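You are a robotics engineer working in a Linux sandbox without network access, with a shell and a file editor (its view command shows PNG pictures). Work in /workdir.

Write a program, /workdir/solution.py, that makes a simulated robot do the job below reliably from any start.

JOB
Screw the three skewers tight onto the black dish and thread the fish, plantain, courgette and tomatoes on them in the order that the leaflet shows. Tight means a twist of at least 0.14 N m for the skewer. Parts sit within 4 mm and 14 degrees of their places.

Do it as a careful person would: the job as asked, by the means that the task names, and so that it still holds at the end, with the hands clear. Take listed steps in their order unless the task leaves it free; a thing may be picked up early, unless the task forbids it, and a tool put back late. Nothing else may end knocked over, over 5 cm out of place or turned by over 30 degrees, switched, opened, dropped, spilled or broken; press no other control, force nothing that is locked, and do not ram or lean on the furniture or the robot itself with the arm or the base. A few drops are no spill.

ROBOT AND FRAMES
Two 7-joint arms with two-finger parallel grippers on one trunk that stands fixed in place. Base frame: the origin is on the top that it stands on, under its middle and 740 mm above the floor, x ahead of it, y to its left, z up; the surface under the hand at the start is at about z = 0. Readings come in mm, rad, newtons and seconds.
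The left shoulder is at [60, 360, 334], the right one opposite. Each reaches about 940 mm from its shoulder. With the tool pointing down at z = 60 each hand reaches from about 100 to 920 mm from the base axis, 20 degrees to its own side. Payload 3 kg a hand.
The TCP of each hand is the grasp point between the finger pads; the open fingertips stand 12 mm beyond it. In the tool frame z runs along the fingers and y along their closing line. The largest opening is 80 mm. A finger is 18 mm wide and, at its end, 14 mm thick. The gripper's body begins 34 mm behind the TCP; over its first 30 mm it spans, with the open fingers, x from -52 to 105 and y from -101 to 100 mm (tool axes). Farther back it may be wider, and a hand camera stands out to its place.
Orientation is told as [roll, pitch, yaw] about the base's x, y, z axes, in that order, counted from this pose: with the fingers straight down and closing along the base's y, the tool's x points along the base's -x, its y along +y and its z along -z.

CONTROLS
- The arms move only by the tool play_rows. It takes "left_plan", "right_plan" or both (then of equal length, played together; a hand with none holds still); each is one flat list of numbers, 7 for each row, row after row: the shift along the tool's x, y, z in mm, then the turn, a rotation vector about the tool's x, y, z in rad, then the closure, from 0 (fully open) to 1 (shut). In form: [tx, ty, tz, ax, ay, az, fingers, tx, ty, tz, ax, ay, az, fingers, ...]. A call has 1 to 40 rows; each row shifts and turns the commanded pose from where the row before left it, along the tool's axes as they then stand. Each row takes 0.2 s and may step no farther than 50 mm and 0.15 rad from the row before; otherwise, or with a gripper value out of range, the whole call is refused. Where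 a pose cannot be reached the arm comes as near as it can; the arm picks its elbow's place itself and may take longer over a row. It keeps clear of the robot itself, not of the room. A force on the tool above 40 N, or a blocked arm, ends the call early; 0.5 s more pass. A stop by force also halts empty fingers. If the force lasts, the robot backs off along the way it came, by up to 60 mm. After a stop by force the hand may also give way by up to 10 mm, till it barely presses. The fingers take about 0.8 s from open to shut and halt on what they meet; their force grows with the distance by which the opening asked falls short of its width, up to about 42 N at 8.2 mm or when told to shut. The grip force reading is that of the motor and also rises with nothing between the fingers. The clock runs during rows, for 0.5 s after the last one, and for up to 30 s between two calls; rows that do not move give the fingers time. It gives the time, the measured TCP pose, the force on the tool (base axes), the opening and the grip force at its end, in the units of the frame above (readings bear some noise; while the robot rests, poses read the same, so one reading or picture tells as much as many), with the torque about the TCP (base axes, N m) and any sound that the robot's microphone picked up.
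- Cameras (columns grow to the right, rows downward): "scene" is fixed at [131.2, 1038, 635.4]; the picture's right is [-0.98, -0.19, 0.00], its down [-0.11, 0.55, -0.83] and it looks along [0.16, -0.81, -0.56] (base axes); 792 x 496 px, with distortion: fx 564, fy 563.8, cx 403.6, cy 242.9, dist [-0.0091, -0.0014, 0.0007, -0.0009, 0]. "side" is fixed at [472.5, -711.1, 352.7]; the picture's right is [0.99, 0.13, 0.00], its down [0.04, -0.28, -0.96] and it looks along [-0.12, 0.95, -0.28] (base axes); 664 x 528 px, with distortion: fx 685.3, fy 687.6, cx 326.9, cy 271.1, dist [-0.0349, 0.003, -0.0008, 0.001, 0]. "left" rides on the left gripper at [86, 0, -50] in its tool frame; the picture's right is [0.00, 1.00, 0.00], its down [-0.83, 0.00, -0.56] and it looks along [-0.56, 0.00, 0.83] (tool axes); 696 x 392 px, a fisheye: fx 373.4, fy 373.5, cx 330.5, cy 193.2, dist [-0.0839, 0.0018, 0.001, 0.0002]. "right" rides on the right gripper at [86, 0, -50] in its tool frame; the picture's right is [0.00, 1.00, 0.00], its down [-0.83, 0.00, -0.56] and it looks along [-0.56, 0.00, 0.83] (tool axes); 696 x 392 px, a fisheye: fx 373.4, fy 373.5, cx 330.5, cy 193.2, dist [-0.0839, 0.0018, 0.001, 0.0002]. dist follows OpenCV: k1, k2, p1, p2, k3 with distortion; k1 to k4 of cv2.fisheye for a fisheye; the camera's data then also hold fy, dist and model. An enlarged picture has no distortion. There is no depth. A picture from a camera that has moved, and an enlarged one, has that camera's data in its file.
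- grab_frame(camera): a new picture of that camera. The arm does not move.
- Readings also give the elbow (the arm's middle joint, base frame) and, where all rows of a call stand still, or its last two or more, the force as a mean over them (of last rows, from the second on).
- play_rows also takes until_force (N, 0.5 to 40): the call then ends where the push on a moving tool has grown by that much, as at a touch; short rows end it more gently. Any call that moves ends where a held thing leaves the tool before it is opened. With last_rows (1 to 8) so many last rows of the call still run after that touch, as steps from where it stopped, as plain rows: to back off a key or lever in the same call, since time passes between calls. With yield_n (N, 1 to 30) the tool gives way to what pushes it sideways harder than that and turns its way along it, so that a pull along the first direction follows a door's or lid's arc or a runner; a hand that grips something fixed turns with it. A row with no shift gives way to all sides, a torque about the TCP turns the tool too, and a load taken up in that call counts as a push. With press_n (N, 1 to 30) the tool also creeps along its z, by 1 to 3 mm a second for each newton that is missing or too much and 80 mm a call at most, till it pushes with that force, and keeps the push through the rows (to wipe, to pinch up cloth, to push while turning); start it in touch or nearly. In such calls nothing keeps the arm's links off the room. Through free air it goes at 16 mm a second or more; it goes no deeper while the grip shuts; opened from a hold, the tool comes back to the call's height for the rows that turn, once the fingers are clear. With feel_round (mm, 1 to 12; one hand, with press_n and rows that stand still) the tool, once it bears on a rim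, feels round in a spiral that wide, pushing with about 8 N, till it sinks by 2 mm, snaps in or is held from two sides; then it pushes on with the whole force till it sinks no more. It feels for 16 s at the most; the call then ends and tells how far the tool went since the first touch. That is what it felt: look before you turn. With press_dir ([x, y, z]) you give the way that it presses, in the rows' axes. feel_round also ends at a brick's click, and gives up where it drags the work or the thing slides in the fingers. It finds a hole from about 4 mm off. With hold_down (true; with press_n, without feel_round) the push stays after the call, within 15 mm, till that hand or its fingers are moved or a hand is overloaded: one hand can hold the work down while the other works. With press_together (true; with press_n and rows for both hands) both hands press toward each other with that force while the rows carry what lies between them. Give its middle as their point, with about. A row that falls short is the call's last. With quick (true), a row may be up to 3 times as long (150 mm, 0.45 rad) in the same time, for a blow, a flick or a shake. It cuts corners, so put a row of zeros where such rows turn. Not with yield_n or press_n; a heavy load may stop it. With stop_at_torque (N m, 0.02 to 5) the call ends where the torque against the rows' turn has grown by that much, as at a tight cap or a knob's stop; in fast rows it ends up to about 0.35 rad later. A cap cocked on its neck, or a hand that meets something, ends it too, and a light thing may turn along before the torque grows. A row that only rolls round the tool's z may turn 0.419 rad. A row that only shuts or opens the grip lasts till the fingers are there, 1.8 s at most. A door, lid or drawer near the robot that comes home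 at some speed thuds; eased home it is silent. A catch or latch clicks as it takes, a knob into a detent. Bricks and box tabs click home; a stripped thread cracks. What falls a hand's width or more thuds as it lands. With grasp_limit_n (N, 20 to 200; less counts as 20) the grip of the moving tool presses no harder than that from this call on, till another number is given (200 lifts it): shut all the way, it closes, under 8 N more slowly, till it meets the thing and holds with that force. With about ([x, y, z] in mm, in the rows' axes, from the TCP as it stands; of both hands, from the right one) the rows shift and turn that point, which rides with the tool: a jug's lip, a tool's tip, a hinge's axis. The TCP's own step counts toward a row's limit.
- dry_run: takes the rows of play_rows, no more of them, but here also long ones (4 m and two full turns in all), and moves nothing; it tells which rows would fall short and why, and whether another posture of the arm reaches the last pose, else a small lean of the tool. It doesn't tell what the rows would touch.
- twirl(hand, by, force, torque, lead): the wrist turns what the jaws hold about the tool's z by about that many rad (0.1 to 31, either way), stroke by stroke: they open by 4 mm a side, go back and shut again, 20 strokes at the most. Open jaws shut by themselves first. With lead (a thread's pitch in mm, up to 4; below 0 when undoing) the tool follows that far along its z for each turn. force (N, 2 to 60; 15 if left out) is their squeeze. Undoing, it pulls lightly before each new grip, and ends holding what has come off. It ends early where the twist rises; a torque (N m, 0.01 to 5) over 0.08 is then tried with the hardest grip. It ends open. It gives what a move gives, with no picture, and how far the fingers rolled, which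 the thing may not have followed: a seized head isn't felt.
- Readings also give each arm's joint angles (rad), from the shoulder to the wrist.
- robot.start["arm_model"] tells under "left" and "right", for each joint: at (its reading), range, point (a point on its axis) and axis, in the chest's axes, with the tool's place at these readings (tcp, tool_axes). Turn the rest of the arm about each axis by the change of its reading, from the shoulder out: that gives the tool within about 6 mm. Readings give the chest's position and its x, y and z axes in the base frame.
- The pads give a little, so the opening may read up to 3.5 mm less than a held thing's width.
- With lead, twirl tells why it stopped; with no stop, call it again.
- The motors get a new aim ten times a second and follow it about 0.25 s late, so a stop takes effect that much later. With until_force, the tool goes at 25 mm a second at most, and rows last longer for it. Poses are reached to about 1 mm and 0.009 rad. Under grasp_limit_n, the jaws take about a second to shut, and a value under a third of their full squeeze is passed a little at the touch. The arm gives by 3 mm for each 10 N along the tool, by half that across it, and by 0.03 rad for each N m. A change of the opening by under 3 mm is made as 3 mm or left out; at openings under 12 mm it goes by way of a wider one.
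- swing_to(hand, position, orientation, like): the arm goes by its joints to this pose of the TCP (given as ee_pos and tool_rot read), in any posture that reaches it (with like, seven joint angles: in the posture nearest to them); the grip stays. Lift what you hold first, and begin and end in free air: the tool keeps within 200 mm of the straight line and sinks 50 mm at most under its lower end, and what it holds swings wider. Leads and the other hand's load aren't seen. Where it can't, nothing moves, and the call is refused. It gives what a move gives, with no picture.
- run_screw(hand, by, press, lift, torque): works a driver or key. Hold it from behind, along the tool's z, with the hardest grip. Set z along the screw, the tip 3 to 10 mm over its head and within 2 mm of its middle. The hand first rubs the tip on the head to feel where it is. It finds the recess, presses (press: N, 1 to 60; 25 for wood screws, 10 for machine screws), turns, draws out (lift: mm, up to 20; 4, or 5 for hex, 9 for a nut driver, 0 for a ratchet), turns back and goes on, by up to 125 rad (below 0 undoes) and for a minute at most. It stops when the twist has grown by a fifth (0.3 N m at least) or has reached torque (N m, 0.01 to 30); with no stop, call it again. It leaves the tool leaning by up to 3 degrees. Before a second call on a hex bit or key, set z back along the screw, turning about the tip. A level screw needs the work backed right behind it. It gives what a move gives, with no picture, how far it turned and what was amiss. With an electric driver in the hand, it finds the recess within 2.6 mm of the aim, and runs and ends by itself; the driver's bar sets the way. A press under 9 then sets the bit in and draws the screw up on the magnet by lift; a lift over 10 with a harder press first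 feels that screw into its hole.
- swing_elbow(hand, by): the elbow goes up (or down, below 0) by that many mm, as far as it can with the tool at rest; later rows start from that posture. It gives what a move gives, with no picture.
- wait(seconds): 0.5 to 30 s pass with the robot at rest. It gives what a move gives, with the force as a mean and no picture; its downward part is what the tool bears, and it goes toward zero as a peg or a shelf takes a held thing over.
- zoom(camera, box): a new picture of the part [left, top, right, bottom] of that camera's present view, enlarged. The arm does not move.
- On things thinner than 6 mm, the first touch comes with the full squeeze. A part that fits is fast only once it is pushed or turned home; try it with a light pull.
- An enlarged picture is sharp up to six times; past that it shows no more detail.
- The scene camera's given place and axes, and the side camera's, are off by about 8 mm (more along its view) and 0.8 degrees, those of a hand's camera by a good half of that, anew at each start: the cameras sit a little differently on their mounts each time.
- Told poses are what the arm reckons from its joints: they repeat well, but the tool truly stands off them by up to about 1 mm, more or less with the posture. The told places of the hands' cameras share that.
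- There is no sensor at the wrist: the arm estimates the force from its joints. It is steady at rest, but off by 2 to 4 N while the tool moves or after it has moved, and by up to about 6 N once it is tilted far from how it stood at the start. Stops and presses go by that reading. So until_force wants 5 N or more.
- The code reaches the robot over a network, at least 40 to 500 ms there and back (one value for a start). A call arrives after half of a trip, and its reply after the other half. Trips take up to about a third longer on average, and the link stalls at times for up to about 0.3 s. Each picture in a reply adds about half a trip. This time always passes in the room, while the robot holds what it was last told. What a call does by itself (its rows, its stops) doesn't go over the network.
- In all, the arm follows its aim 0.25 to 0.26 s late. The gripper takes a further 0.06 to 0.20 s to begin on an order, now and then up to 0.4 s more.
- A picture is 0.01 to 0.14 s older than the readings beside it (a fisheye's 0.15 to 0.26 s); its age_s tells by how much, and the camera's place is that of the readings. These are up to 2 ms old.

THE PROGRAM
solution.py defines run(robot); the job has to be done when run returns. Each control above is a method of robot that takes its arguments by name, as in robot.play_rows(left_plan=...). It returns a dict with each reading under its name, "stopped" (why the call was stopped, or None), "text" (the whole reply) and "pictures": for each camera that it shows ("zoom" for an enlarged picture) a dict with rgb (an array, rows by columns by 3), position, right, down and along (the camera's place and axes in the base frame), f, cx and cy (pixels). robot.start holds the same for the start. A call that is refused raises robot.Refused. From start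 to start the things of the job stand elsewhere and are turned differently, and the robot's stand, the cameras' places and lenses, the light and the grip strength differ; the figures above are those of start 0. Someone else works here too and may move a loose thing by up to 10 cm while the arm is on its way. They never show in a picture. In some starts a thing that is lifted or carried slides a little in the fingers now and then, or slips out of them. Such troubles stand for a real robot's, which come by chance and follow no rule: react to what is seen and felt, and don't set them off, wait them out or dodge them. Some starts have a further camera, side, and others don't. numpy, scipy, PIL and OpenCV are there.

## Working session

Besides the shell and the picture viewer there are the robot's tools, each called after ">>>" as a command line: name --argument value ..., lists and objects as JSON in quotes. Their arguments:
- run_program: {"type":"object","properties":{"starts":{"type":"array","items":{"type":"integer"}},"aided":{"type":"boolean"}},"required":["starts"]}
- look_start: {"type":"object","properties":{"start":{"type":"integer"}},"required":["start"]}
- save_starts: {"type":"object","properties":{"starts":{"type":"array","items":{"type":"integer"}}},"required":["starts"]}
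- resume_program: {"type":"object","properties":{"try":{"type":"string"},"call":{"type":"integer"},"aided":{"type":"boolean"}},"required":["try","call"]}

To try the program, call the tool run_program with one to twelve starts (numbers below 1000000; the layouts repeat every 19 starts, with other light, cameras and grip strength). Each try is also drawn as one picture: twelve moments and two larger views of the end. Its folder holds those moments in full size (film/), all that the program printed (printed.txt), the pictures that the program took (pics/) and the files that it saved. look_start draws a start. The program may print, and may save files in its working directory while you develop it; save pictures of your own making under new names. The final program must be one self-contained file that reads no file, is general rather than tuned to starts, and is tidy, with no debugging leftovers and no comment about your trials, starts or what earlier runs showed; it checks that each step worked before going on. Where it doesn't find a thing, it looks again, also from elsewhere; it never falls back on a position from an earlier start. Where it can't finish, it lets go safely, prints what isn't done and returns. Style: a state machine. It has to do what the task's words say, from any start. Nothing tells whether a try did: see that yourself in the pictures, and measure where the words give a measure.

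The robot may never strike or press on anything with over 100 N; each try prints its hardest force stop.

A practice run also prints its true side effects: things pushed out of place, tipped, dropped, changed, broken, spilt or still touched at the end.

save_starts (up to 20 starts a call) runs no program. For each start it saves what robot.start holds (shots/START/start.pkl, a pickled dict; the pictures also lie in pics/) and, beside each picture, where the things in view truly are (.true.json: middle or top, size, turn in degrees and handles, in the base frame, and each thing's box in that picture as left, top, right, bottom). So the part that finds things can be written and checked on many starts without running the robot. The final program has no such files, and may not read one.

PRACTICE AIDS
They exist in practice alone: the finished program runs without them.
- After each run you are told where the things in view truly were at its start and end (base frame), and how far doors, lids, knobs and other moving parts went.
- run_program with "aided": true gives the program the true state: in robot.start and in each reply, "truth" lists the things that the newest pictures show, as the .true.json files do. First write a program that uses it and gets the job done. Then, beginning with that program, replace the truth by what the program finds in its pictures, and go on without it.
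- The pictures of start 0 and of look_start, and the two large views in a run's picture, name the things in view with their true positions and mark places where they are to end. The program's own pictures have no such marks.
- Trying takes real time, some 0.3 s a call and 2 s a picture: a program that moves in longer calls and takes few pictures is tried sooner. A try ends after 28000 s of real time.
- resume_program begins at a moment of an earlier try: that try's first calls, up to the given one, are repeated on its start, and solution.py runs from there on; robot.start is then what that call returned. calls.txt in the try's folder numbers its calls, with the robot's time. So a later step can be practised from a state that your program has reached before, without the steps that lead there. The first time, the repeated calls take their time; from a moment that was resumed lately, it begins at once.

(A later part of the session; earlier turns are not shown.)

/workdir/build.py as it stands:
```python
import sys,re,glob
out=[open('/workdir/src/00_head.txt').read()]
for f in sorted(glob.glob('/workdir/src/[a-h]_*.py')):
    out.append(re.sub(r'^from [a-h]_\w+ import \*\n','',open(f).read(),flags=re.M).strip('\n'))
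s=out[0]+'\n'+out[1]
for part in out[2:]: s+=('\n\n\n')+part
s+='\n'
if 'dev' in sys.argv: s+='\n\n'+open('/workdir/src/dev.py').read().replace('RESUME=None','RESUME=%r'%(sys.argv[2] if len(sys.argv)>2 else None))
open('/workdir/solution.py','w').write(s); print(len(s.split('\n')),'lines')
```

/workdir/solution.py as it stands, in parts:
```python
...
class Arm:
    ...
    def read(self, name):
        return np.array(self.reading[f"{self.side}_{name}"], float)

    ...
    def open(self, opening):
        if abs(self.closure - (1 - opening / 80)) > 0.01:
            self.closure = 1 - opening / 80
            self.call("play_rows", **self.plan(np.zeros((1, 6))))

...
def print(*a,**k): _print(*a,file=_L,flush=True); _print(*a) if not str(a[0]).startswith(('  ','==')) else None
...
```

```bash
cd /workdir && cat src/g_plan.py
```

```text
from f_scene import *

CRUISE = 235.0
CRUISE_GAP = 15.0
STROKE = 3 * np.pi / TEETH  # a tooth and a half: a nut that follows the fingers looks most unlike before
LEANS = np.radians([0, 15, 30, 45, 55, -15, -30, -45, -60, -75, 65, 75, 87])
LYING_LEANS = np.radians([45, 60, 75, 87, 110, 130, -50, -70, -87, -110, -130])
YAWS = np.arange(24) * np.pi / 12
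SWING_GAP = 20.0
HAND_BALLS = np.r_[
    balls([(0, y, 4) for y in (-40, 40)], 16),
    balls([(0, y, -43) for y in (-9, 9)], 41),
    balls([(0, y, -57) for y in np.linspace(-75, 75, 5)], 26),
    balls((68, 0, -71), 27),
    balls([(0, 0, z) for z in np.linspace(-130, -210, 4)], 44),
]


def robot_bounds(parked):
    """The room round the trunk and a parked arm that the robot keeps the other arm out of, as balls."""
    _, _, points, axes = parked.joints.forward(parked.joints.posture(*parked.parking[0]))
    shoulder = points[0]
    return np.r_[
        balls([(60, side * 360, 101) for side in (1, -1)], 114),
        column(-28, 0, 150, 52),
        balls([(-25, 0, z) for z in range(180, 800, 30)], 18),
        balls(np.linspace(shoulder - 154 * UP, shoulder, 5), 68),
        balls(np.linspace(shoulder, points[2], 10), 80),
        balls(np.linspace(shoulder - 79 * axes[1], shoulder + 79 * axes[1], 5), 80),
    ]


def apart(some, others):
    """The least distance between two sets of balls."""
    return (distance.cdist(some[:, :3], others[:, :3]) - some[:, 3:] - others[:, 3]).min()


def hand_balls(p, R):
    return np.c_[HAND_BALLS[:, :3] @ R.T + p, HAND_BALLS[:, 3]]


def body_gap(arm, posture):
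    """How far the hand, the wrist and the forearm keep from those bounds, and the hand from its own shoulder."""
    p, R, points, _ = arm.joints.forward(posture)
    hand = hand_balls(p, R)
    links = np.r_[balls(np.linspace(points[6], points[5], 3), 45), balls(np.linspace(points[5], points[3], 8), 76)]
    shoulder = balls(np.linspace(points[0] - 154 * UP, points[0] - 14 * UP, 5), 83)
    return min(apart(np.r_[hand, links], arm.bounds), apart(hand, shoulder))


def clearance(obstacles, p, R, boxes):
    """How far the boxes of a hand at this pose keep from the obstacles, up to 25 mm."""
    local = (obstacles[:, :3] - p) @ R
    slack = obstacles[:, 3:] + 25
    near = ((local > boxes[:, 0].min(axis=0) - slack) & (local < boxes[:, 1].max(axis=0) + slack)).all(axis=1)
    outside = np.maximum(np.maximum(boxes[:, 0] - local[near, None], local[near, None] - boxes[:, 1]), 0)
    return (np.linalg.norm(outside, axis=2) - obstacles[near, 3:]).min(initial=25)


def gap(obstacles, p, R, boxes):
    """The clearance with the table and the wall counted in; the table's height is known best."""
    placed = corners(boxes).reshape(-1, 3) @ R.T + p
    return min(clearance(obstacles, p, R, boxes), 2 * placed[:, 2].min(), WALL + 25 - placed[:, 0].max())


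def arm_gap(arm, obstacles, posture):
    """How far the forearm and the wrist keep from the wall and the obstacles."""
    points = arm.joints.forward(posture)[2]
    links = np.linspace(points[3], points[4], 4)[1:]
    others = obstacles[len(ROBOT_COLUMNS) :]
    nearest = np.linalg.norm(links[:, None] - others[:, :3], axis=2).min(initial=200)
    return min(nearest, WALL + 25 - links[:, 0].max()) - 75


def around(obstacles, point, radius):
    """The robot's columns and the other obstacles near a point of the table."""
    near = np.linalg.norm(obstacles[:, :2] - point[:2], axis=1) < radius
    near[: len(ROBOT_COLUMNS)] = True
    return obstacles[near]


def cruise(held):
    """The height at which a hand, with what it holds, passes over the skewers."""
    return CRUISE + 95 * (held is not None and held.kind is SKEWER)


class Descent:
    """A hand's way down: from the top straight down to where it is ready, and on to its end."""

    def __init__(self, arm, p, R, opening, back=45 * UP, held=None, drawback=0.0, stroke=0.0, margin=2.5):
        self.arm, self.p, self.R, self.opening = arm, p, R, opening
        self.held, self.drawback, self.margin = held, drawback, margin
        self.turned = turn("z", -stroke) @ R
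        self.ready = p + back
        self.top = np.r_[self.ready[:2], cruise(held)]

    def possible(self, obstacles):
        """Whether the whole way is within reach and free."""
        joints, boxes = self.arm.joints, hand_boxes(self.opening)
        posture = joints.posture(self.top, self.R)
        if posture is None or body_gap(self.arm, posture) < SWING_GAP + 3:
            return False
        for p, R in [(p, self.R) for p in (*np.linspace(self.top, self.ready, 3), self.p)] + [(self.p, self.turned)]:
            posture = joints.solve(p, R, posture, free=ELBOW_UP, margin=0.05)
            if posture is None or arm_gap(self.arm, obstacles, posture) < 5 or body_gap(self.arm, posture) < -6:
                return False
        way = np.r_[np.linspace(self.p, self.ready, 6), np.linspace(self.ready, self.top, 12)[1:]]
        gaps = [gap(obstacles, p, self.R, boxes) for p in way]
        return min(*gaps, gap(obstacles, self.p, self.turned, boxes)) >= self.margin and gaps[-1] > CRUISE_GAP

    def cost(self, obstacles):
        """Low for an upright hand with room round it, a relaxed wrist and a middling reach."""
        boxes = hand_boxes(self.opening)
        from_robot = apart(hand_balls(self.p, self.R), self.arm.bounds)
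        room = gap(obstacles, self.p, self.R, boxes) if from_robot > -6 else 0
        if room < self.margin:
            return np.inf
        lowest = self.p[2] + (corners(boxes) @ self.R[2]).min()
        beside = clearance(obstacles[obstacles[:, 2] + obstacles[:, 3] > lowest], self.p, self.R, boxes)
        out = self.p - 210 * self.R[:, 2] - self.arm.joints.shoulder
        twist = np.arccos(np.clip(-unit(out[:2]) @ unit(self.R[:2, 0] + 1e-6), -1, 1))
        lean = np.arccos(np.clip(-self.R[2, 2], -1, 1))
        cramped = 0.2 * max(0, 12 - beside) + 0.1 * max(0, 5 - room, 15 - from_robot) + max(0, 1 - from_robot)
        return cramped + 1.5 * lean + 0.1 * twist + abs(np.linalg.norm(out) - 450) / 400 + self.drawback


def usable(descents, obstacles):
    """Those of the descents that are possible, the best first."""
    descents = list(descents)
    if descents:
        obstacles = around(obstacles, descents[0].p, 400)
        nearby = around(obstacles, descents[0].p, 230)
        costs = [descent.cost(nearby) for descent in descents]
        yield from (descents[i] for i in np.argsort(costs) if costs[i] < np.inf and descents[i].possible(obstacles))


def free(arm, obstacles, posture, boxes):
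    p, R = arm.joints.forward(posture)[:2]
    clear_of_robot = body_gap(arm, posture) >= min(SWING_GAP, body_gap(arm, arm.read("joint angles")) - 1)
    return clear_of_robot and gap(obstacles, p, R, boxes) > CRUISE_GAP - 3 and arm_gap(arm, obstacles, posture) > 0


def routes(arm, obstacles, goal, boxes):
    """The postures on each free way to the goal: straight there, or drawn in so as not to sweep wide."""
    start = arm.read("joint angles")
    drawn_in = [np.r_[a, DRAWN_IN, b] for a, b in np.linspace(start, goal, 3)[:, [0, 6]]]
    for stops in ([goal], [drawn_in[1], goal], [drawn_in[0], goal], [drawn_in[2], goal], [*drawn_in[::2], goal]):
        way = np.vstack([np.linspace(a, b, 9)[1:] for a, b in zip([start, *stops], stops)])[::-1]
        if all(free(arm, obstacles, q, boxes) for q in way):
            yield stops


def viewpoint(target, R, shift=0.0):
    """The TCP's place from which the camera looks at the target, or by the shift beside it."""
    sight = R @ CAMERA_SIGHT
    p = target - R @ CAMERA + shift * R[:, 1]
    return p + sight * (CRUISE - p[2]) / sight[2]


def look_poses(arm, obstacles, target, earlier, wish=None):
    """Poses for a look at the target, from the best down; each differs from the earlier sights."""
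    here, options = arm.aim, []
    for yaw, lean in itertools.product(YAWS[::2], np.radians([34, 17, 0, 50, 62])):
        R = hand_axes(yaw, lean)
        p, sight = viewpoint(target, R), R @ CAMERA_SIGHT
        apart = min([np.arccos(min(1, sight @ other)) for other in earlier], default=1)
        offsets = obstacles[:, :3] - target
        in_line = (offsets @ -sight > 40) & (np.linalg.norm(np.cross(offsets, sight), axis=1) < obstacles[:, 3] + 22)
        cost = np.linalg.norm(p - here[0]) / 400 + np.linalg.norm(rotvec(here[1].T @ R)) / 3
        cost += 2 * in_line.any() + 5 * max(0, 0.55 - apart) + (0 if earlier else 8 * (1 + sight[2]))
        cost += 0 if wish is None else 4 * (sight @ wish)
        options.append((cost, p, R))
    for _, p, R in sorted(options, key=lambda option: option[0]):
        yield p, R


def taking(arm, thing, axes, p, R, **options):
    """The descent that takes a thing, and the thing as the tool's frame will have it."""
    held = Thing(thing.kind, (thing.centre - p) @ R, R.T @ axes)
    descent = Descent(arm, p, R, held.opening(), held=held, **options)
    descent.drawback += 2 * sum(abs(line @ R[:, 1]) > 0.98 for line in thing.missed)
    return descent


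def grasps(arm, thing):
    """Ways to take a skewer by its rod, or a piece of food across its hole or else by its ends."""
    kind = thing.kind
    if kind is SKEWER and thing.lies():
        for spin, lean in itertools.product(YAWS, LYING_LEANS):
            R = thing.axes @ hand_axes(spin, lean)
            for far, lift in itertools.product((16, 26, 36, 48, 60, 80), (3, 5.5, 8)) if R[2, 2] < -0.6 else []:
                p = thing.centre + far * thing.axes[:, 2] - lift * R[:, 2]
                yield taking(arm, thing, thing.axes, p, R, back=-45 * R[:, 2], drawback=lift / 5 + abs(far - 36) / 60)
        return
    if kind is SKEWER:
        p = thing.centre + GRIP_HEIGHT * thing.axes[:, 2]
        for spin, lean in itertools.product(YAWS, LEANS[:5]):
            yield taking(arm, thing, thing.axes, p, thing.axes @ hand_axes(spin, lean))
        return
    hands = [(hand_axes(spin, lean), kind is FISH and i % 6 > 0) for i, spin in enumerate(YAWS) for lean in LEANS]
    hands += [(turn("x", np.pi / 2) @ hand_axes(0, lean), True) for lean in YAWS]
    for axes, (hand, awkward) in itertools.product((thing.axes, thing.axes @ turn("y", np.pi)), hands):
        R = axes @ hand
        if axes[2, 2] > -0.5 and R[2, 2] < -0.55 and R[2, 0] > -0.3 and abs(R[2, 1]) < 0.62:
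            up = unit(UP - R[2, 1] * R[:, 1])
            best, highest = (0, 8) if kind is TOMATO else (6, (kind.body @ axes.T @ up).max() + 3)
            for lift in np.arange(best / 2, highest, 2 if kind is TOMATO else 3):
                drawback = lift / 30 + max(0, lift - best - 3) / 4 + awkward
                yield taking(arm, thing, axes, thing.centre + lift * up, R, back=-45 * R[:, 2], drawback=drawback)


def fingertip_grasps(arm, thing):
    """Ways to take a piece of food with the fingers' very ends, where there is no room for more."""
    kind = thing.kind
    axes = thing.axes if thing.axes[2, 2] > -0.5 else thing.axes @ turn("y", np.pi)
    level = axes if axes[2, 2] > 0.9 else turn("z", np.arctan2(*axes[1::-1, 2]))
    places = [(0, 0, 6), (-5, 0, 6), (0, 0, 9.5), (-5, 0, 9.5), (-9, 0, 9.5)][: {SKEWER: 0, TOMATO: 4}.get(kind)]
    for spin, lean, roll in itertools.product(YAWS, np.radians([0, 20, 40, 45, 48, 51, 55]), np.radians([0, 10, -10])):
        R = level @ hand_axes(spin, lean, roll)
        for place in places:
            drawback = np.linalg.norm(place) / 10 + 4 * abs(roll) + 2 * (kind is FISH) * abs(np.sin(2 * spin))
            yield taking(arm, thing, axes, thing.centre - R @ place, R, back=-45 * R[:, 2], drawback=drawback, margin=1)


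def carrying(arm, held, centre, axes, **options):
    """The descent that brings what the hand holds to this pose."""
    R = axes @ held.axes.T
    return Descent(arm, centre - R @ held.centre, R, held.opening(), held=held, **options)


def deliveries(arm, held, dish, post):
    """The descents that bring what the hand holds onto a stud or a skewer, turned as the leaflet shows."""
    kind = held.kind
    square = abs(held.axes[1, 2]) < 0.1 and (kind is not FISH or abs(held.axes[1]).max() > 0.99)
    secure = kind is not TOMATO or held.centre[2] < 7
    if not (square and secure and -0.3 < np.arctan2(held.axes[0, 2], -held.axes[2, 2]) < 1.05):
        return []
    spins = {FISH: [0], PLANTAIN: np.arange(5) * 0.4 * np.pi}.get(kind, YAWS)
    poses = [dish.axes @ turn("z", spin) for spin in spins]
    if kind is SKEWER:
        return [carrying(arm, held, dish.stud(post.index, NUT_TOP), axes, back=22 * UP) for axes in poses]
    depth = 29 - held.centre @ held.axes[:, 2]
    back = (depth + kind.height / 2 + 12) * UP
    return [carrying(arm, held, dish.stud(post.index, TIP - depth), axes, back=back) for axes in poses]


def free_spots(scene, obstacles):
    """Places on the bare table with room for a hand, the roomiest and most central first, off hemmed-in things."""
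    taken = ~scene.bare
    for i, j in np.round((obstacles[:, :2] - FLOOR[0, 0]) / CELL).astype(int):
        if 0 <= i < taken.shape[0] and 0 <= j < taken.shape[1]:
            taken[i, j] = True
    room = ndimage.distance_transform_edt(~taken) * CELL
    worth = np.minimum(room, 70) - np.linalg.norm((FLOOR - [380, 0]) * [1.5, 1], axis=2) / 12
    worth[room < 36] = -np.inf
    hemmed_in = [thing.centre for thing in scene.loose if thing.failures >= 3]
    for point in hemmed_in + [scene.dish.stud(post.index, 0) for post in scene.posts]:
        worth -= 50 * (np.linalg.norm(FLOOR - point[:2], axis=2) < 150)
    spots = []
    while len(spots) < 8 and np.isfinite(worth.max()):
        spots.append(FLOOR[np.unravel_index(worth.argmax(), worth.shape)])
        worth[np.linalg.norm(FLOOR - spots[-1], axis=2) < 90] = -np.inf
    return spots


def upright(held):
    """The poses in which a held thing stands, or will fall upright, each with its drawback."""
    tilts = {SKEWER: [0], TOMATO: [0, 0.2, -0.2]}.get(held.kind, [0, 0.25, -0.25, 0.5, -0.5])
    return [(held.axes.T @ turn("y", t) @ held.axes, 3 * abs(t)) for t in tilts if abs(held.axes[1, 2]) < 0.1]


def set_downs(arm, held, spot, poses):
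    """The descents that put the held thing on a spot, in one of these poses but turned any way round."""
    for yaw, (pose, drawback) in itertools.product(YAWS[::2], poses):
        axes = turn("z", yaw) @ pose
        yield carrying(arm, held, np.r_[spot, Thing(held.kind, 0 * UP, axes).depth() + 0.5], axes, drawback=drawback)


def rod_grasps(arm, dish, post):
    """Ways to take a skewer on its stud with the hand upright, so that the wrist can spin it."""
    return [Descent(arm, dish.stud(post.index, NUT_TOP + GRIP_HEIGHT + 3), hand_axes(yaw), 40) for yaw in YAWS]


def nut_grasps(arm, dish, post):
    """Ways to grip a nut and turn it, with the hand leaning so that the rod passes beside the camera."""
    for yaw, roll in itertools.product(dish.numbers[2] + YAWS, np.radians([7, -7])):
        R = hand_axes(yaw, np.radians(40), roll)
        yield Descent(arm, dish.stud(post.index, NUT_TOP + 0.5), R, 40, 25 * UP, stroke=STROKE)


def top_piece_grasps(arm, dish, post):
    """Ways to grip the piece that was threaded last and turn it straight, at once or a part of the way."""
    kind, centre = post.recipe[post.threaded], dish.stud(post.index, post.level(post.threaded + 1) - 6)
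    hands = np.radians([(40, 8), (40, -8), (50, 0), (60, 0), (75, 0)])
    strokes = {np.clip(post.askew, -most, most) for most in (0.8, 0.25)}
    for spin, (lean, roll), stroke, short in itertools.product(np.arange(48) * np.pi / 24, hands, strokes, (0, 7)):
        R = hand_axes(dish.numbers[2] + spin, lean, roll)
        held = Thing(kind, short * UP, R.T @ turn("z", post.askew) @ dish.axes)
        on_corners = (kind is FISH) * abs(np.sin(2 * (spin - post.askew)))
        drawback = 3 * abs(post.askew - stroke) + 3 * abs(roll) + 2 * on_corners + short / 10
        back = 25 * UP if roll else -45 * R[:, 2]
        yield Descent(arm, centre - short * R[:, 2], R, held.breadth() + 9, back, held, drawback, stroke, margin=1)
```

```bash
cd /workdir && sed -n 1,340p src/h_job.py
```

```text
from g_plan import *

# The leaflet's three skewers, from the one farthest from the dish's tab, each from the bottom up.
RECIPES = (
    (PLANTAIN, FISH, COURGETTE, TOMATO),
    (COURGETTE, TOMATO, PLANTAIN, FISH),
    (FISH, COURGETTE, TOMATO, PLANTAIN),
)
MOST_TROUBLES = 14
NUT_GRIP = 32  # N; from 12 N on, the fingers slip round the nut only at a twist above 0.14 N m
THREAD_ANGLE = 19.6  # a little more than the thread's three turns
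MOST_ASKEW = np.radians(9)
SURVEY_POSES = ((480, 403, 42), (480, 420, 12), (160, 420, 12), (160, 403, 42))  # y, x, lean
CALIBRATION_POSES = (  # yaw from the arm's own direction, lean, sideways shift
    (0, 34, 130),
    (0, 34, -130),
    (0, 5, 0),
    (90, 15, 0),
    (150, 5, 0),
    (-90, 15, 0),
    (-150, 5, 0),
    (60, 45, 0),
    (-60, 45, 0),
    (0, 55, 0),
    (0, 45, 70),
)


class Job:
    """The state machine. Each state does one step, checks it and gives the next state."""

    def __init__(self, robot):
        self.robot = robot
        self.arms = [Arm(robot, "left"), Arm(robot, "right")]
        for arm, other in (self.arms, self.arms[::-1]):
            arm.bounds = robot_bounds(other)
        self.scene = Scene(RECIPES)
        self.post = self.thing = self.held = self.descent = None
        self.lifted = False
        self.surveys = self.troubles = self.misses = 0

    def run(self, state):
        while state:
            try:
                state = state()
            except (Trouble, self.robot.Refused) as trouble:
                print(f"{state.__name__}: {trouble}")
                self.troubles += 1
                state = self.recover if self.troubles < MOST_TROUBLES + 6 else self.report

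    # Getting about

    def use(self, arm):
        """Makes this the working arm, with the other one out of its way."""
        for other in self.arms:
            if other is not arm:
                self.park(other)
        self.arm = arm

    def park(self, arm):
        if not arm.parked:
            self.arm = arm
            if not any(self.go(*pose) for pose in arm.parking):
                raise Trouble(f"the {arm.side} arm has no way aside")
            arm.parked = True

    def go(self, p, R):
        """Brings the working hand to a pose in free air; False where there is no way."""
        arm, boxes = self.arm, hand_boxes(80)
        goal = arm.joints.posture(p, R)
        if goal is None:
            return False
        if self.held:
            load = self.held.balls()[:, :3]
            boxes = np.r_[boxes, [[load.min(axis=0) - 5, load.max(axis=0) + 5]]]
        arm.rise(cruise(self.held))
        for stops in routes(arm, self.scene.obstacles(self.held and self.thing), goal, boxes):
            if all(arm.swing(*arm.joints.forward(q)[:2], q) for q in stops[:-1]):
                return arm.swing(p, R, goal)
        return False

    def begin(self, descents):
        """Brings a hand to the top of the first of these descents that it can get to."""
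        tried = []
        for descent in (descent for descent in descents if tried.count(descent.arm) < 8):
            arm = descent.arm
            self.use(arm)
            if not self.held:
                arm.open(descent.opening)
            if self.go(descent.top, descent.R) and arm.can_pass([descent.ready, descent.p]):
                self.descent = descent
                return True
            tried.append(arm)
        return False

    def with_either_arm(self, descents, without):
        """The usable descents of the working arm, and then those of the other."""
        for arm in sorted(self.arms, key=lambda arm: arm is not self.arm):
            yield from usable(descents(arm), self.scene.obstacles(without))

    def lower(self, below=0.0, step=4, force=8):
        """Goes to the end of the descent, or so far below; gives by how much something stopped the hand."""
        descent = self.descent
        end = descent.p - below * UP
        stopped = self.arm.feel(end, descent.R, step, until_force=force)
        return np.linalg.norm(self.arm.pose()[0] - end) if stopped else 0.0

    def withdraw(self):
        """Goes back up the way that the hand came down."""
        arm, descent = self.arm, self.descent
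        if descent and arm.aim[0][2] < descent.ready[2] - 2:
            way = unit(descent.ready - descent.p)
            arm.move(arm.aim[0] + way * (descent.ready[2] - arm.aim[0][2]) / way[2], arm.aim[1], 12)
        self.descent = None
        arm.rise(cruise(self.held))

    def release(self, opening):
        self.arm.open(opening)
        self.held = None
        self.withdraw()

    def holds(self, held):
        """Whether the fingers have such a thing; a soft one may lie between them with next to no force."""
        arm, breadth = self.arm, held.breadth()
        if held.kind in SOFT and arm.read("gripper_force") < 0.8 and arm.read("opening") < breadth + 3.3:
            view, (p, R) = arm.picture(), arm.pose()
            return view.masks[held.kind.seed][view.circle(p + R @ held.centre, 17)].mean() > 0.08
        return arm.read("gripper_force") > 0.7 and 0.7 * breadth - 1 < arm.read("opening") < breadth + 7

    def held_pose(self):
        p, R = self.arm.pose()
        return p + R @ self.held.centre, R @ self.held.axes

    def look(self, target, earlier, wish=None):
        """A wide view of the target, along another sight than the earlier ones."""
        for p, R in look_poses(self.arm, around(self.scene.obstacles(), target, 250), target, earlier, wish):
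            if self.go(p, R):
                earlier.append(R @ CAMERA_SIGHT)
                return self.arm.picture()
        raise Trouble("there is no place to look from")

    def check_dish(self, view):
        """Measures the dish anew; False where it is not as it was, and had to be looked for."""
        scene, swell = self.scene, self.arm.swell
        hiding = [post.balls(scene.dish) for post in scene.posts]
        if self.held:
            hiding.append(Thing(self.held.kind, *self.held_pose()).balls())
        dish, quality = scene.dish.refitted([view.without(hiding)], swell, 10)
        if quality > 0.4 and np.linalg.norm(dish.stud(0, 0) - scene.dish.stud(0, 0)) < 8:
            scene.dish = dish
            return True
        self.withdraw()
        self.troubles += 0.5
        sights, views = [], []
        for _ in range(4):
            views.append(self.look(dish.stud(1, 15), sights))
            dish, quality = (scene.find_dish(views, swell) or dish).refitted(views, swell, 10)
            if quality > 0.5 and len(views) > 1:
                scene.dish = dish
                return False
        raise Trouble("the dish is not to be seen")

    # States: getting to know the table

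    def start(self):
        for arm in self.arms:
            p, R = arm.aim
            arm.feel(np.r_[p[:2], max(p[2], 400)], R, 35)
        return self.survey

    def survey(self):
        """Maps the table and lists the things on it, from somewhere else each time."""
        if self.troubles >= MOST_TROUBLES:
            return self.finish
        scene, views = self.scene, {}
        aside = (0, 1, -1)[self.surveys % 3]
        self.surveys += 1
        self.thing = None
        for arm in sorted(self.arms, key=lambda arm: arm is not self.arm):
            self.use(arm)
            arm.open(80)
            poses = [([x, arm.outward * y + 90 * aside, 430.0], np.radians(lean)) for y, x, lean in SURVEY_POSES]
            views[arm] = [arm.picture() for p, lean in poses if self.go(np.array(p), hand_axes(0.3 * aside, lean))]
        every = [view for some in views.values() for view in some]
        scene.map_table(every)
        dish = scene.find_dish(every)
        if dish is None:
            raise Trouble("the dish is not to be seen")
        scene.dish = dish
        for arm in sorted(self.arms, key=lambda arm: arm is not self.arm):
            if not arm.mount.any():
                self.calibrate(arm, views[arm])
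        scene.map_table(every)
        scene.find_things(every)
        return self.choose

    def calibrate(self, arm, surveyed):
        """Measures how a hand's camera sits on its mount, from the dish's outline in many views."""
        self.use(arm)
        dish, views = self.scene.dish, []
        target = dish.stud(1, 15)
        ahead = np.arctan2(*(target - arm.joints.shoulder)[1::-1])
        for yaw, lean, shift in CALIBRATION_POSES:
            R = hand_axes(ahead + np.radians(yaw), np.radians(lean))
            if len(views) < 6 and self.go(viewpoint(target, R, shift), R):
                views.append(arm.picture())
        near = [view for view in surveyed if np.linalg.norm((view.eye - target)[:2]) < 330]
        outlines = [outline for outline in (dish.outline(view, 28) for view in views + near) if len(outline.pixels) > 100]

        def misfit(x):
            for outline in outlines:
                outline.view.place(x[3:9])
            return np.concatenate([Dish(*x[:3]).misfit(outline, x[9]) for outline in outlines])

        if len(outlines) < 4:
            raise Trouble("too few views show the dish")
        spread = [10, 10, 0.1, 3, 3, 3, 0.005, 0.005, 0.005, 0.3]
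        either_way = [np.r_[dish.numbers + [0, 0, half_turn], np.zeros(6), -0.6] for half_turn in (0, np.pi)]
        x = max((fit(misfit, start, spread) for start in either_way), key=lambda x: agreement(misfit(x)))
        if agreement(misfit(x)) < 0.65:
            raise Trouble("the views of the dish do not agree")
        self.scene.dish, arm.mount, arm.swell = Dish(*x[:3]), x[3:9], x[9]
        for view in surveyed:
            view.place(arm.mount)

    def choose(self):
        """Picks the next step: first the skewers, then the food layer by layer."""
        posts = self.scene.posts
        layer = min(post.threaded for post in posts)
        self.thing, self.lifted, self.misses = None, False, 0
        self.post = self.next_post()
        if layer == len(RECIPES[0]) or self.troubles >= MOST_TROUBLES:
            return self.finish
        if not any(post.has_skewer for post in posts):
            for thing in filter(self.cornered, self.scene.loose):
                self.use(self.arms[int(thing.centre[1] < 0)])
                return self.move_aside(thing)
        if self.post is None:
            wanted = [(post, post.recipe[layer]) for post in posts if post.threaded == layer]
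        elif self.post.has_skewer:
            return self.tighten if self.post.screwed else self.screw
        else:
            wanted = [(self.post, SKEWER)]
        things = [(post, thing) for post, kind in wanted for thing in self.scene.loose if thing.kind is kind]
        if not things:
            raise Trouble(f"no {wanted[0][1].name} is to be seen")
        arm, self.post, self.thing = min(((arm, *pair) for arm in self.arms for pair in things), key=self.effort)
        self.use(arm)
        return self.locate

    def cornered(self, thing):
        """Whether the finished skewers would bar the way to a piece that has not been tried yet."""
        scene = self.scene
        studs = [scene.dish.stud(post.index, 0) for post in scene.posts]
        if thing.kind is SKEWER or thing.failures or distance.cdist(studs, [thing.centre]).min() > 230:
            return False
        obstacles = np.vstack([scene.furniture, scene.dish.balls(), *(column(*stud[:2], 145, 21) for stud in studs)])
        piece = Thing(thing.kind, [*thing.centre[:2], scene.ground(thing.centre) + thing.kind.height / 2], np.eye(3))
        return not any(any(usable(grasps(arm, piece), obstacles)) for arm in self.arms)

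    def move_aside(self, thing):
        self.post, self.thing = None, thing
        thing.failures += 0.5
        return self.locate

    def next_post(self):
        """The post to work on, in an order that leaves a way to every nut; if it can be, the middle one first."""
        posts = [post for post in self.scene.posts if not post.tight]
        posts.sort(key=lambda post: (not post.has_skewer, post.index != 1))
        if len(posts) > 1 and not posts[0].has_skewer:
            for order in itertools.permutations(posts):
                if all(self.nut_in_reach(post, order[:i]) for i, post in enumerate(order)):
                    return order[0]
        return posts[0] if posts else None

    def nut_in_reach(self, post, standing):
        dish = self.scene.dish
        skewers = [Thing(SKEWER, dish.stud(other.index, NUT_TOP)).balls() for other in standing]
        obstacles = np.vstack([self.scene.obstacles(post), *skewers])
        return any(any(usable(nut_grasps(arm, dish, post), obstacles)) for arm in self.arms)

    def effort(self, option):
        arm, post, thing = option
        places = np.array([thing.centre, self.scene.dish.stud(post.index, 0)])
        reach = np.linalg.norm((places - arm.joints.shoulder)[:, :2], axis=1)
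        strain = np.maximum(350 - reach, 0) / 150 + np.maximum(reach - 620, 0) / 60
        in_the_way = np.linalg.norm(thing.centre - self.scene.dish.stud(1, 0)) < 140
        return strain.sum() + 0.5 * (arm is not self.arm) + thing.failures - 2 * in_the_way

    # States: fetching a thing

    def locate(self):
        if self.troubles >= MOST_TROUBLES:
            return self.finish
        self.measure(self.thing)
        return self.pick

    def measure(self, thing):
        """Finds a loose thing's pose by looking at it from two or more sides."""
        glimpses, sights, wish = [], [], None
        self.arm.open(80)
        for _ in range(6):
            wide, before = self.look(thing.centre, sights, wish), thing.centre
            place = self.scene.follow(wide).get(thing, thing.centre)
            if thing.centre is not before:
                glimpses = []
            glimpse = self.scene.glimpse(self.arm.enlarged(wide, place, 45), thing, place, 12)
            glimpses += [glimpse] * int(glimpse.found)
            if len(sights) > len(glimpses) + 2:
                break
            if len(glimpses) < 2:
                continue
            centre, axes, quality = self.scene.resting_pose(glimpses)
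            if quality < 0.55:
                glimpses = glimpses[-1:]
                continue
            turned = skin_sides([g.view for g in glimpses], centre, axes) if thing.kind is FISH else [axes]
            thing.centre, thing.axes = centre, turned[0]
            if len(turned) == 1 or len(glimpses) > 3:
                return
            wish = unit(sum(-axes[:, 1] * [1, 1, 0] for axes in turned[:2]) + 0.01 * turned[0][:, 1] * [-1, -1, 0])
        self.scene.unconfirmed.append(thing)
        raise Trouble(f"the {thing.kind.name} is not where it was")

    def to_post(self, arm, held):
        """The usable descents that bring a held thing onto its post; one that is only moved aside has no post."""
        descents = deliveries(arm, held, self.scene.dish, self.post) if self.post else []
        return usable(descents, self.scene.obstacles(self.post, self.thing))

    def to_stand(self, arm, held):
        """Those that stand it upright on the bare table, where it can be taken anew."""
        return self.to_table(arm, held, upright(held))

    def to_table(self, arm, held, poses=None):
        """Those that put it on the bare table, as it lay unless poses are given."""
        obstacles = self.scene.obstacles(self.thing)
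        for spot in free_spots(self.scene, obstacles):
            yield from usable(set_downs(arm, held, spot, [(self.thing.axes, 0)] if poses is None else poses), obstacles)
```

```bash
cd /workdir && sed -n 340,660p src/h_job.py
```

```text
    def good_grasps(self):
        """The usable grasps from which the thing can be brought to its post, then those that lead to a new grip."""
        obstacles, verdicts = self.scene.obstacles(self.thing), {}
        arms = sorted(self.arms, key=lambda arm: arm is not self.arm)
        onward = (self.to_post, self.to_stand, self.to_table)
        for manner, goals in ((grasps, onward), (fingertip_grasps, onward[1:])):
            passes = {arm: list(itertools.tee(usable(manner(arm, self.thing), obstacles), 3)) for arm in arms}
            for ways, arm in itertools.product(goals, arms):
                for grasp in passes[arm].pop():
                    held = grasp.held
                    shape = held.axes if held.kind is FISH else held.axes[:, 2]
                    key = ways, arm, tuple(shape.round(1).ravel()), held.centre.round(-1).sum()
                    if key not in verdicts:
                        verdicts[key] = any(ways(arm, held))
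                    if verdicts[key]:
                        yield grasp

    def pick(self):
        """Takes the thing, after a last look from close by."""
        thing = self.thing
        if not self.begin(self.good_grasps()):
            return self.make_room
        arm, grasp = self.arm, self.descent
        arm.move(grasp.ready, grasp.R)
        centre, quality = thing.centre, 1.0
        if not (thing.kind is SKEWER and thing.lies()):
            glimpse = self.scene.glimpse(arm.picture(), thing, thing.centre, 9)
            centre, _, quality = adjusted([glimpse], thing.centre, thing.axes, 3 * np.eye(3)[:2])
        if quality < 0.4 or np.linalg.norm(centre - thing.centre) > 4:
            self.withdraw()
            thing.failures += 0.5
            self.troubles += 0.25
            return self.locate
        shift = (centre - thing.centre) / 2
        thing.centre, grasp.p = thing.centre + shift, grasp.p + shift
        if self.lower(step=5) > 3:
            return self.miss
        arm.grip(grasp.held)
        if not self.holds(grasp.held):
            return self.miss
        if thing.kind is SKEWER and not thing.lies() and self.scene.boards[0].covers(thing.centre):
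            self.scene.pegs.append(balls([*thing.centre[:2], PEG_TOP - 4], 4))
        self.held, self.lifted = grasp.held, True
        self.held.centre += (grasp.p - arm.pose()[0]) @ grasp.R * [1, 0, 1]
        self.withdraw()
        return self.carry

    def miss(self):
        """Backs off from a grasp that failed, so as to try another."""
        print(f"pick: the fingers did not get the {self.thing.kind.name}")
        self.thing.missed.append(self.descent.R[:, 1])
        self.thing.failures += 0.5
        self.troubles += 0.5
        self.release(self.descent.opening)
        return self.locate

    def make_room(self):
        """Where the hand has no way to a thing or a post: measures the things round it, then moves one aside."""
        goal = self.thing or self.post
        near = self.scene.neighbours(goal.balls() if self.thing else goal.balls(self.scene.dish))
        unmeasured = [thing for thing in near if thing.axes is None]
        for thing in unmeasured:
            self.measure(thing)
        if unmeasured:
            return self.pick if self.thing else self.choose
        print(f"make_room: there is no way to the {self.thing.kind.name if self.thing else 'skewer'}")
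        goal.failures += 3
        self.troubles += 0.5
        if not near or goal.failures < 6:
            return self.choose
        return self.move_aside(min(near, key=lambda thing: thing.failures))

    def carry(self):
        """Brings the held thing over its post, or sets it down where this grip will not do."""
        self.check_hold()
        return self.align if self.begin(self.to_post(self.arm, self.held)) else self.set_down

    def check_hold(self):
        if not self.holds(self.held):
            raise Trouble(f"the {self.held.kind.name} has slipped out of the fingers")

    def slide(self):
        """How far the held piece shows to have slid in the fingers, across the camera's sight."""
        wide, (centre, axes), R = self.arm.picture(), self.held_pose(), self.arm.pose()[1]
        across = unit(np.cross(centre - wide.eye, R[:, 1]))
        found = adjusted([Glimpse(wide, self.held.kind, centre, 14)], centre, axes, [4 * across, R[:, 1]])[0]
        return (found - centre) @ across

    def find_nut(self, wide):
        """Measures where the held skewer's nut hangs; far aside means that it has turned in the fingers."""
        (centre, axes), (p, R), held = self.held_pose(), self.arm.pose(), self.held
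        glimpse = Glimpse(self.arm.enlarged(wide, centre, 45), SKEWER, centre, 18)
        aside = [4 * np.cross(R[:, 1], axes[:, 2]), R[:, 1]]
        for shifts in (aside, [*aside, 4 * axes[:, 2]]):
            found, _, quality = adjusted([glimpse], centre, axes, shifts)
            if quality > 0.6:
                found = (found - p) @ R
                angle = np.arctan2(*found[::2]) - np.arctan2(*held.centre[::2])
                held.centre, held.axes = found, turn("y", angle * (abs(angle) > 0.045)) @ held.axes
                return

    def align(self):
        """Measures the dish and the held thing, and brings the two into line."""
        arm = self.arm
        for _ in range(4):
            wide = arm.picture()
            self.check_hold()
            if not self.check_dish(wide):
                return self.carry
            self.scene.follow(wide, self.thing)
            if self.held.kind is SKEWER:
                self.find_nut(wide)
            p, R = arm.aim
            options = deliveries(arm, self.held, self.scene.dish, self.post)
            descent = max(options, key=lambda option: np.trace(option.R @ R.T), default=None)
            if descent is None or not descent.possible(self.scene.obstacles(self.post, self.thing)):
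                self.withdraw()
                self.troubles += 0.5
                return self.carry
            self.descent = descent
            if np.linalg.norm((descent.ready - p)[:2]) > 15:
                arm.rise(descent.top[2])
                arm.move(descent.top, descent.R)
            arm.move(descent.ready, descent.R, 25)
            if np.linalg.norm(descent.ready - p) < 5:
                return self.seat if self.held.kind is SKEWER else self.thread
        raise Trouble(f"the {self.held.kind.name} does not come into line")

    def set_down(self):
        """Puts the held thing on the table."""
        self.withdraw()
        self.check_hold()
        if not any(self.begin(ways(self.arm, self.held)) for ways in (self.to_stand, self.to_table)):
            raise Trouble(f"there is no room for the {self.held.kind.name}")
        descent = self.descent
        self.arm.move(descent.ready, descent.R)
        self.lower(below=8 if self.held.kind is SKEWER else 2, step=2, force=6)
        self.thing.centre, self.thing.axes = self.held_pose()[0], None
        self.troubles += 0.25
        self.release(descent.opening + 10)
        return self.choose

    # States: fitting a thing

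    def seat(self):
        """Sets the skewer's nut over the stud."""
        arm = self.arm
        self.lower(below=1, step=2, force=6)
        if self.held_pose()[0][2] > NUT_TOP + 8:
            arm.feel(*arm.aim, press_n=6, feel_round=4, press_dir=(-UP @ arm.aim[1]).tolist())
        self.check_hold()
        if self.held_pose()[0][2] > NUT_TOP + 8:
            raise Trouble("the nut does not go over the stud")
        self.scene.put_on(self.post, self.thing)
        self.held = self.thing = None
        if arm.aim[1][2, 2] > -0.998:
            self.release(40)
        return self.screw

    def screw(self):
        """Spins the skewer down its thread till it stops."""
        scene, post = self.scene, self.post
        if not self.descent:
            if not self.reach_post(rod_grasps):
                return self.make_room
            if not 2.5 < self.arm.shut(200) < 12:
                raise Trouble("the fingers did not get the skewer")
        left, stopped = THREAD_ANGLE, None
        while left > 1 and not stopped:
            rolled, stopped = self.arm.twirl(left)
            left -= max(rolled, 3)
        if stopped and not ("too hard" in stopped or "twist" in stopped):
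            raise Trouble(stopped)
        post.screwed = True
        self.release(26)
        return self.tighten

    def reach_post(self, ways):
        """Brings open fingers round the post's skewer or its top piece; False where there is no way."""
        scene, post = self.scene, self.post
        if not self.begin(self.with_either_arm(lambda arm: ways(arm, scene.dish, post), self.thing or post)):
            return False
        arm, descent, before = self.arm, self.descent, scene.dish.stud(post.index, 0)
        if not self.check_dish(arm.picture()):
            return self.reach_post(ways)
        shift = scene.dish.stud(post.index, 0) - before
        descent.p = descent.p + shift
        arm.move(descent.top + shift, descent.R)
        if self.lower(step=6) > 3:
            raise Trouble("something stopped the hand short of the skewer")
        return True

    def tighten(self):
        """Turns the nut, stroke by stroke, till its teeth show that it stands while the firm grip slips round it."""
        if not self.reach_post(nut_grasps):
            return self.make_room
        arm, post, teeth = self.arm, self.post, []
        (p, R), nut = arm.aim, self.scene.dish.stud(post.index, NUT_TOP)
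        for stroke in range(7):
            if not 18 < arm.shut(NUT_GRIP) < 31 or arm.read("gripper_force") < 12:
                raise Trouble("the fingers did not get the nut")
            arm.move(p, self.descent.turned, 20)
            arm.open(34)
            arm.move(p, R)
            if stroke:
                teeth.append(knurl(arm.enlarged(arm.picture(), nut, 22), nut))
            post.tight = len(teeth) > 1 and np.cos(teeth[-1] - teeth[-2]).mean() > 0.4
            if post.tight:
                break
        self.withdraw()
        post.screwed = post.tight
        self.troubles += 2 * (not post.tight)
        return self.choose

    def mouth(self):
        """The place of the lower end of the held piece's hole."""
        centre, axes = self.held_pose()
        return centre - self.held.kind.height / 2 * axes[:, 2]

    def thread(self):
        """Lowers the piece over the skewer's tip, feeling round for its hole if need be, and lets it slide down."""
        arm, kind, R = self.arm, self.held.kind, self.descent.R
        above = self.scene.dish.stud(self.post.index, TIP + 8)
        aside = [3.5 * turn("z", np.radians(way)) @ np.cross(UP, R[:, 1]) for way in (0, 180, 60, 240, 120, 300)]
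        before = self.slide() if kind is TOMATO else 0.0
        for offset in [0 * UP, *aside]:
            for _ in range(3):
                shift = above + offset - self.mouth()
                if np.linalg.norm(shift) > 0.7:
                    arm.nudge(shift)
            start = arm.aim[0]
            stopped = arm.feel(start - 19 * UP, R, 1.2, until_force=6)
            if self.mouth()[2] < TIP - 4:
                break
            arm.rise(start[2])
        else:
            print(f"thread: the {kind.name} does not go over the tip")
            return self.set_down
        self.check_hold()
        if kind is TOMATO and abs(self.slide() - before) > 2.5:
            print("thread: the tip has pushed the tomato aside")
            return self.set_down
        if not stopped:
            arm.feel(np.r_[start[:2], self.descent.p[2]], R, 3, until_force=6)
        self.release(self.descent.opening)
        return self.inspect

    def inspect(self):
        """Looks whether the thing has come to rest where it belongs."""
        post, kind, dish = self.post, self.thing.kind, self.scene.dish
        height = NUT_TOP + 3 if kind is SKEWER else post.level(post.threaded) + kind.height / 2
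        place, sights = dish.stud(post.index, height), []
        wide = self.arm.picture()
        for looks in range(3):
            if looks or not wide.sample(wide.open, place + ring(16, 0)).all():
                wide = self.look(place, sights)
            close = self.arm.enlarged(wide, place, 45)
            post.askew = askew(close, kind, place, dish.axes) if kind.corners else 0.0
            glimpse = self.scene.glimpse(close, self.thing, place, 14)
            centre, _, quality = adjusted([glimpse], place, turn("z", post.askew) @ dish.axes, np.diag([1, 1, 8]))
            if quality > (0.5 if kind is SKEWER else 0.3) and np.linalg.norm(centre - place) < 8:
                if abs(post.askew) > MOST_ASKEW and self.misses < 6:
                    return self.straighten
                post.crooked += [kind.name] * int(abs(post.askew) > np.radians(14))
                self.scene.put_on(post, self.thing)
                return self.choose
        print(f"inspect: the {kind.name} is not on its post")
        self.troubles += 0.25
        return self.survey

    def straighten(self):
        """Turns a piece on its skewer till it faces as the leaflet shows."""
        self.misses += 1
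        if self.reach_post(top_piece_grasps):
            arm, (p, R), axis = self.arm, self.arm.aim, self.scene.dish.stud(self.post.index, 0)
            arm.grip(self.descent.held)
            arm.move(axis + self.descent.turned @ R.T @ (p - axis), self.descent.turned, 12)
            arm.open(self.descent.opening)
            arm.move(p, R)
            self.withdraw()
        return self.inspect

    # States: mishaps and the end

    def recover(self):
        """Backs off, and goes on with what the hand still holds or else takes stock."""
        arm = self.arm
        arm.call("wait", seconds=0.5)
        if self.thing:
            self.thing.failures += 1
        if self.held and self.holds(self.held):
            self.withdraw()
            self.misses += 1
            return self.carry if self.misses % 3 and self.troubles < MOST_TROUBLES else self.set_down
        self.release(max(arm.read("opening") + 8 * (self.held is not None or arm.read("gripper_force") > 1), 30))
        lifted, self.lifted = self.lifted, False
        return self.inspect if lifted and self.thing and self.post else self.survey

    def finish(self):
        for arm in sorted(self.arms, key=lambda arm: arm is not self.arm):
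            self.park(arm)
        return self.report

    def report(self):
        for post in self.scene.posts:
            missing = [kind.name for kind in post.recipe[post.threaded :]]
            if not post.tight:
                print(f"Not done: skewer {post.index + 1} is not screwed tight.")
            if missing:
                print(f"Not done: skewer {post.index + 1} lacks {', '.join(missing)}.")
            for name in post.crooked:
                print(f"Not done: the {name} on skewer {post.index + 1} is not turned as the leaflet shows.")


def run(robot):
    job = Job(robot)
    job.run(job.start)
```

View /workdir/tmp/a.png

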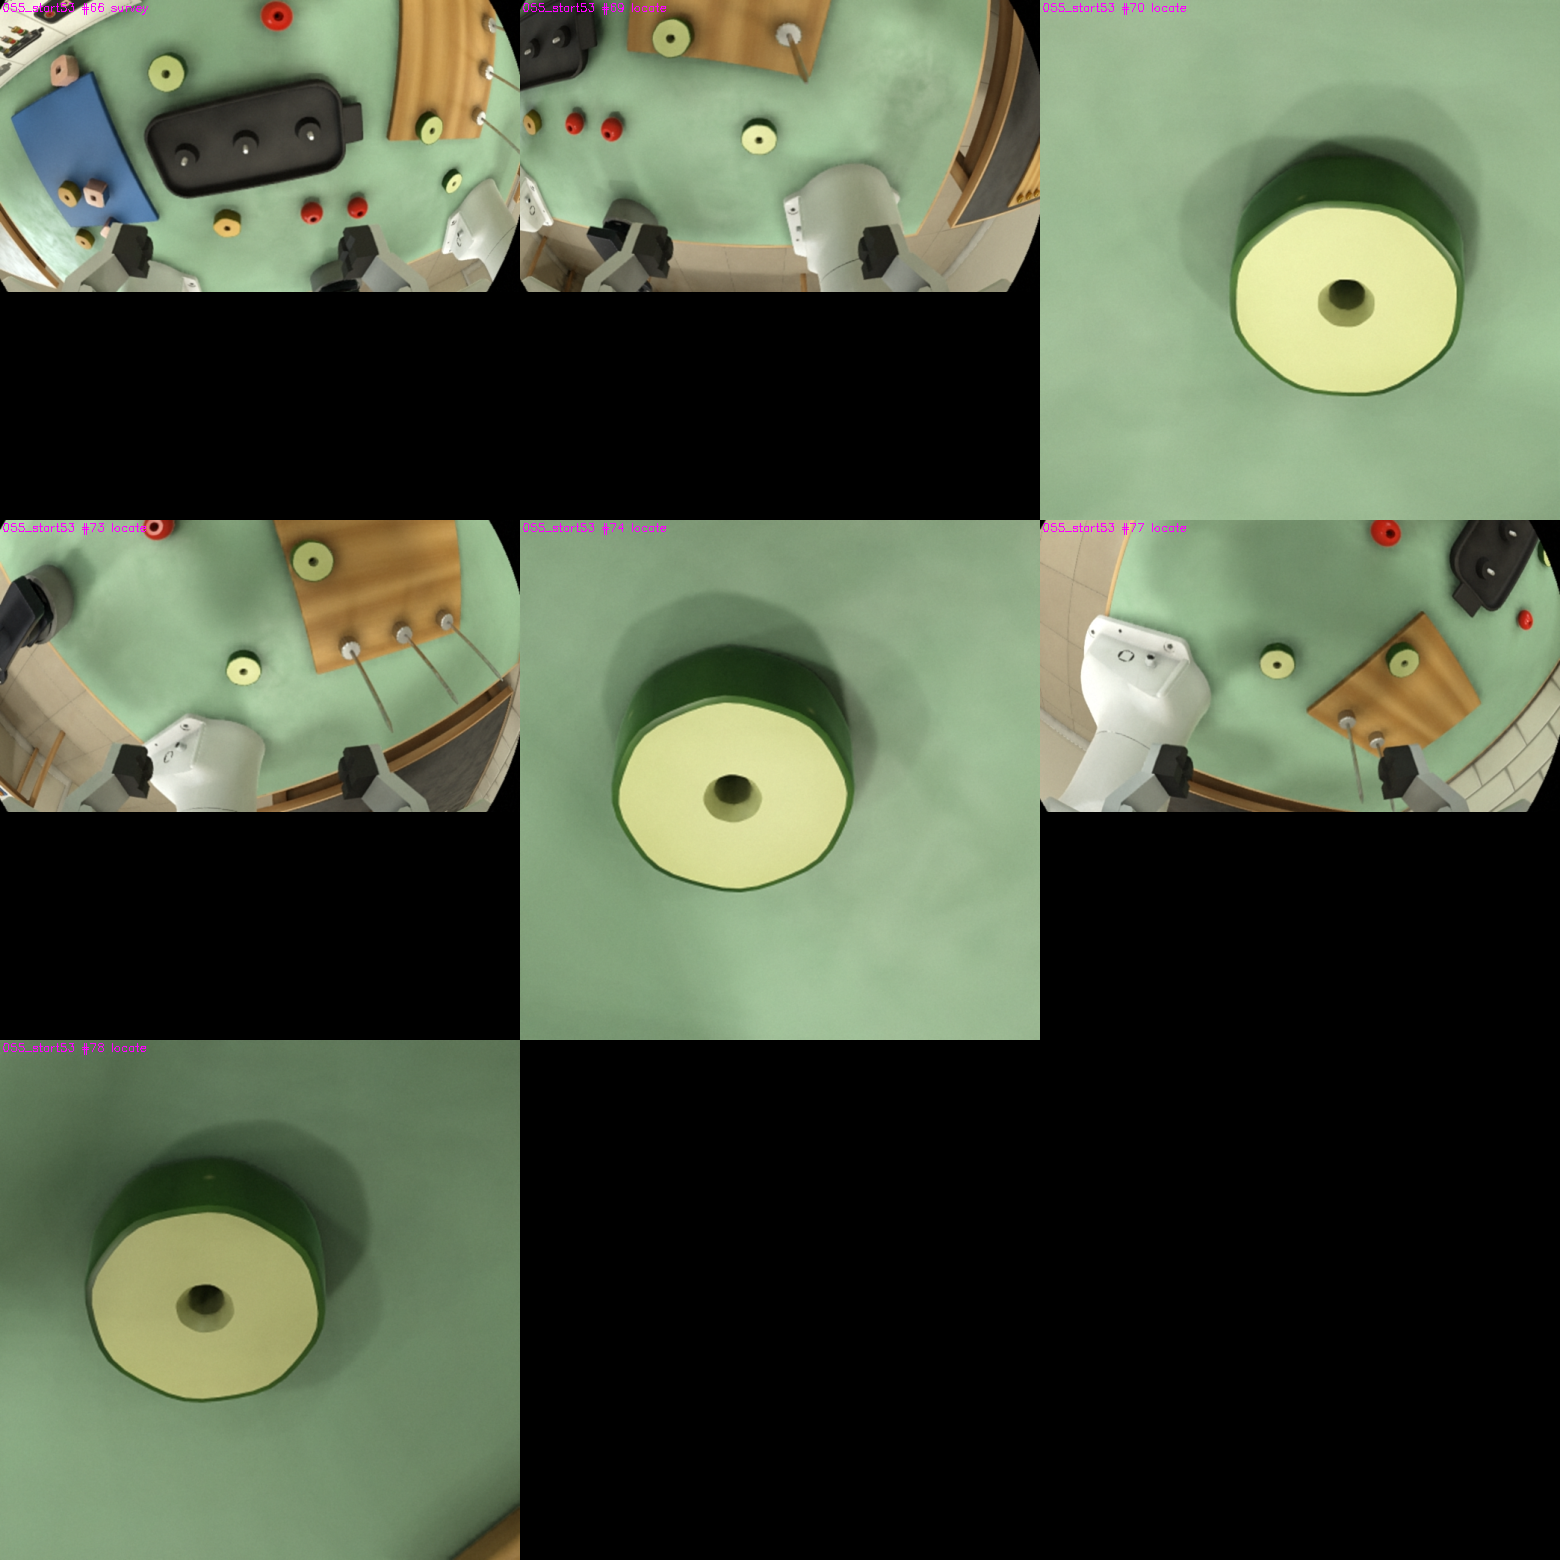

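```bash
cd /workdir && python build.py && python -m py_compile solution.py && awk 'length>120{print FILENAME":"FNR": "length}' solution.py; python - <<'E'
import ast,re
s=open('solution.py').read(); t=ast.parse(s)
names=[]
for n in ast.walk(t):
    if isinstance(n,(ast.FunctionDef,ast.ClassDef)): names.append(n.name)
    if isinstance(n,ast.Name) and isinstance(n.ctx,ast.Store): names.append(n.id)
    if isinstance(n,ast.Attribute) and isinstance(n.ctx,ast.Store): names.append(n.attr)
    if isinstance(n,ast.arg): names.append(n.arg)
for n in sorted(set(names)):
    if len(re.findall(r'\b'+n+r'\b',s))<2: print('once',n)
# unused locals
for f in ast.walk(t):
    if isinstance(f,ast.FunctionDef):
        st={n.id for n in ast.walk(f) if isinstance(n,ast.Name) and isinstance(n.ctx,ast.Store)}|{a.arg for a in f.args.args}
        ld={n.id for n in ast.walk(f) if isinstance(n,ast.Name) and isinstance(n.ctx,ast.Load)}
        u=st-ld-{'_','self'}
        if u: print(f.name,u)
E
ls runs | tail -20
```

```text
2016 lines
solution.py:534: 123
solution.py:1567: 122
find_things {'eye'}
screw {'scene'}
045_start61
045_start64
046_start48
047_start48
048_start40
048_start44
048_start48
049_start48
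050_start48
051_start0
052_start48
053_start48
054_start49
054_start50
054_start52
054_start57
055_start53
055_start54
055_start55
055_start56
```

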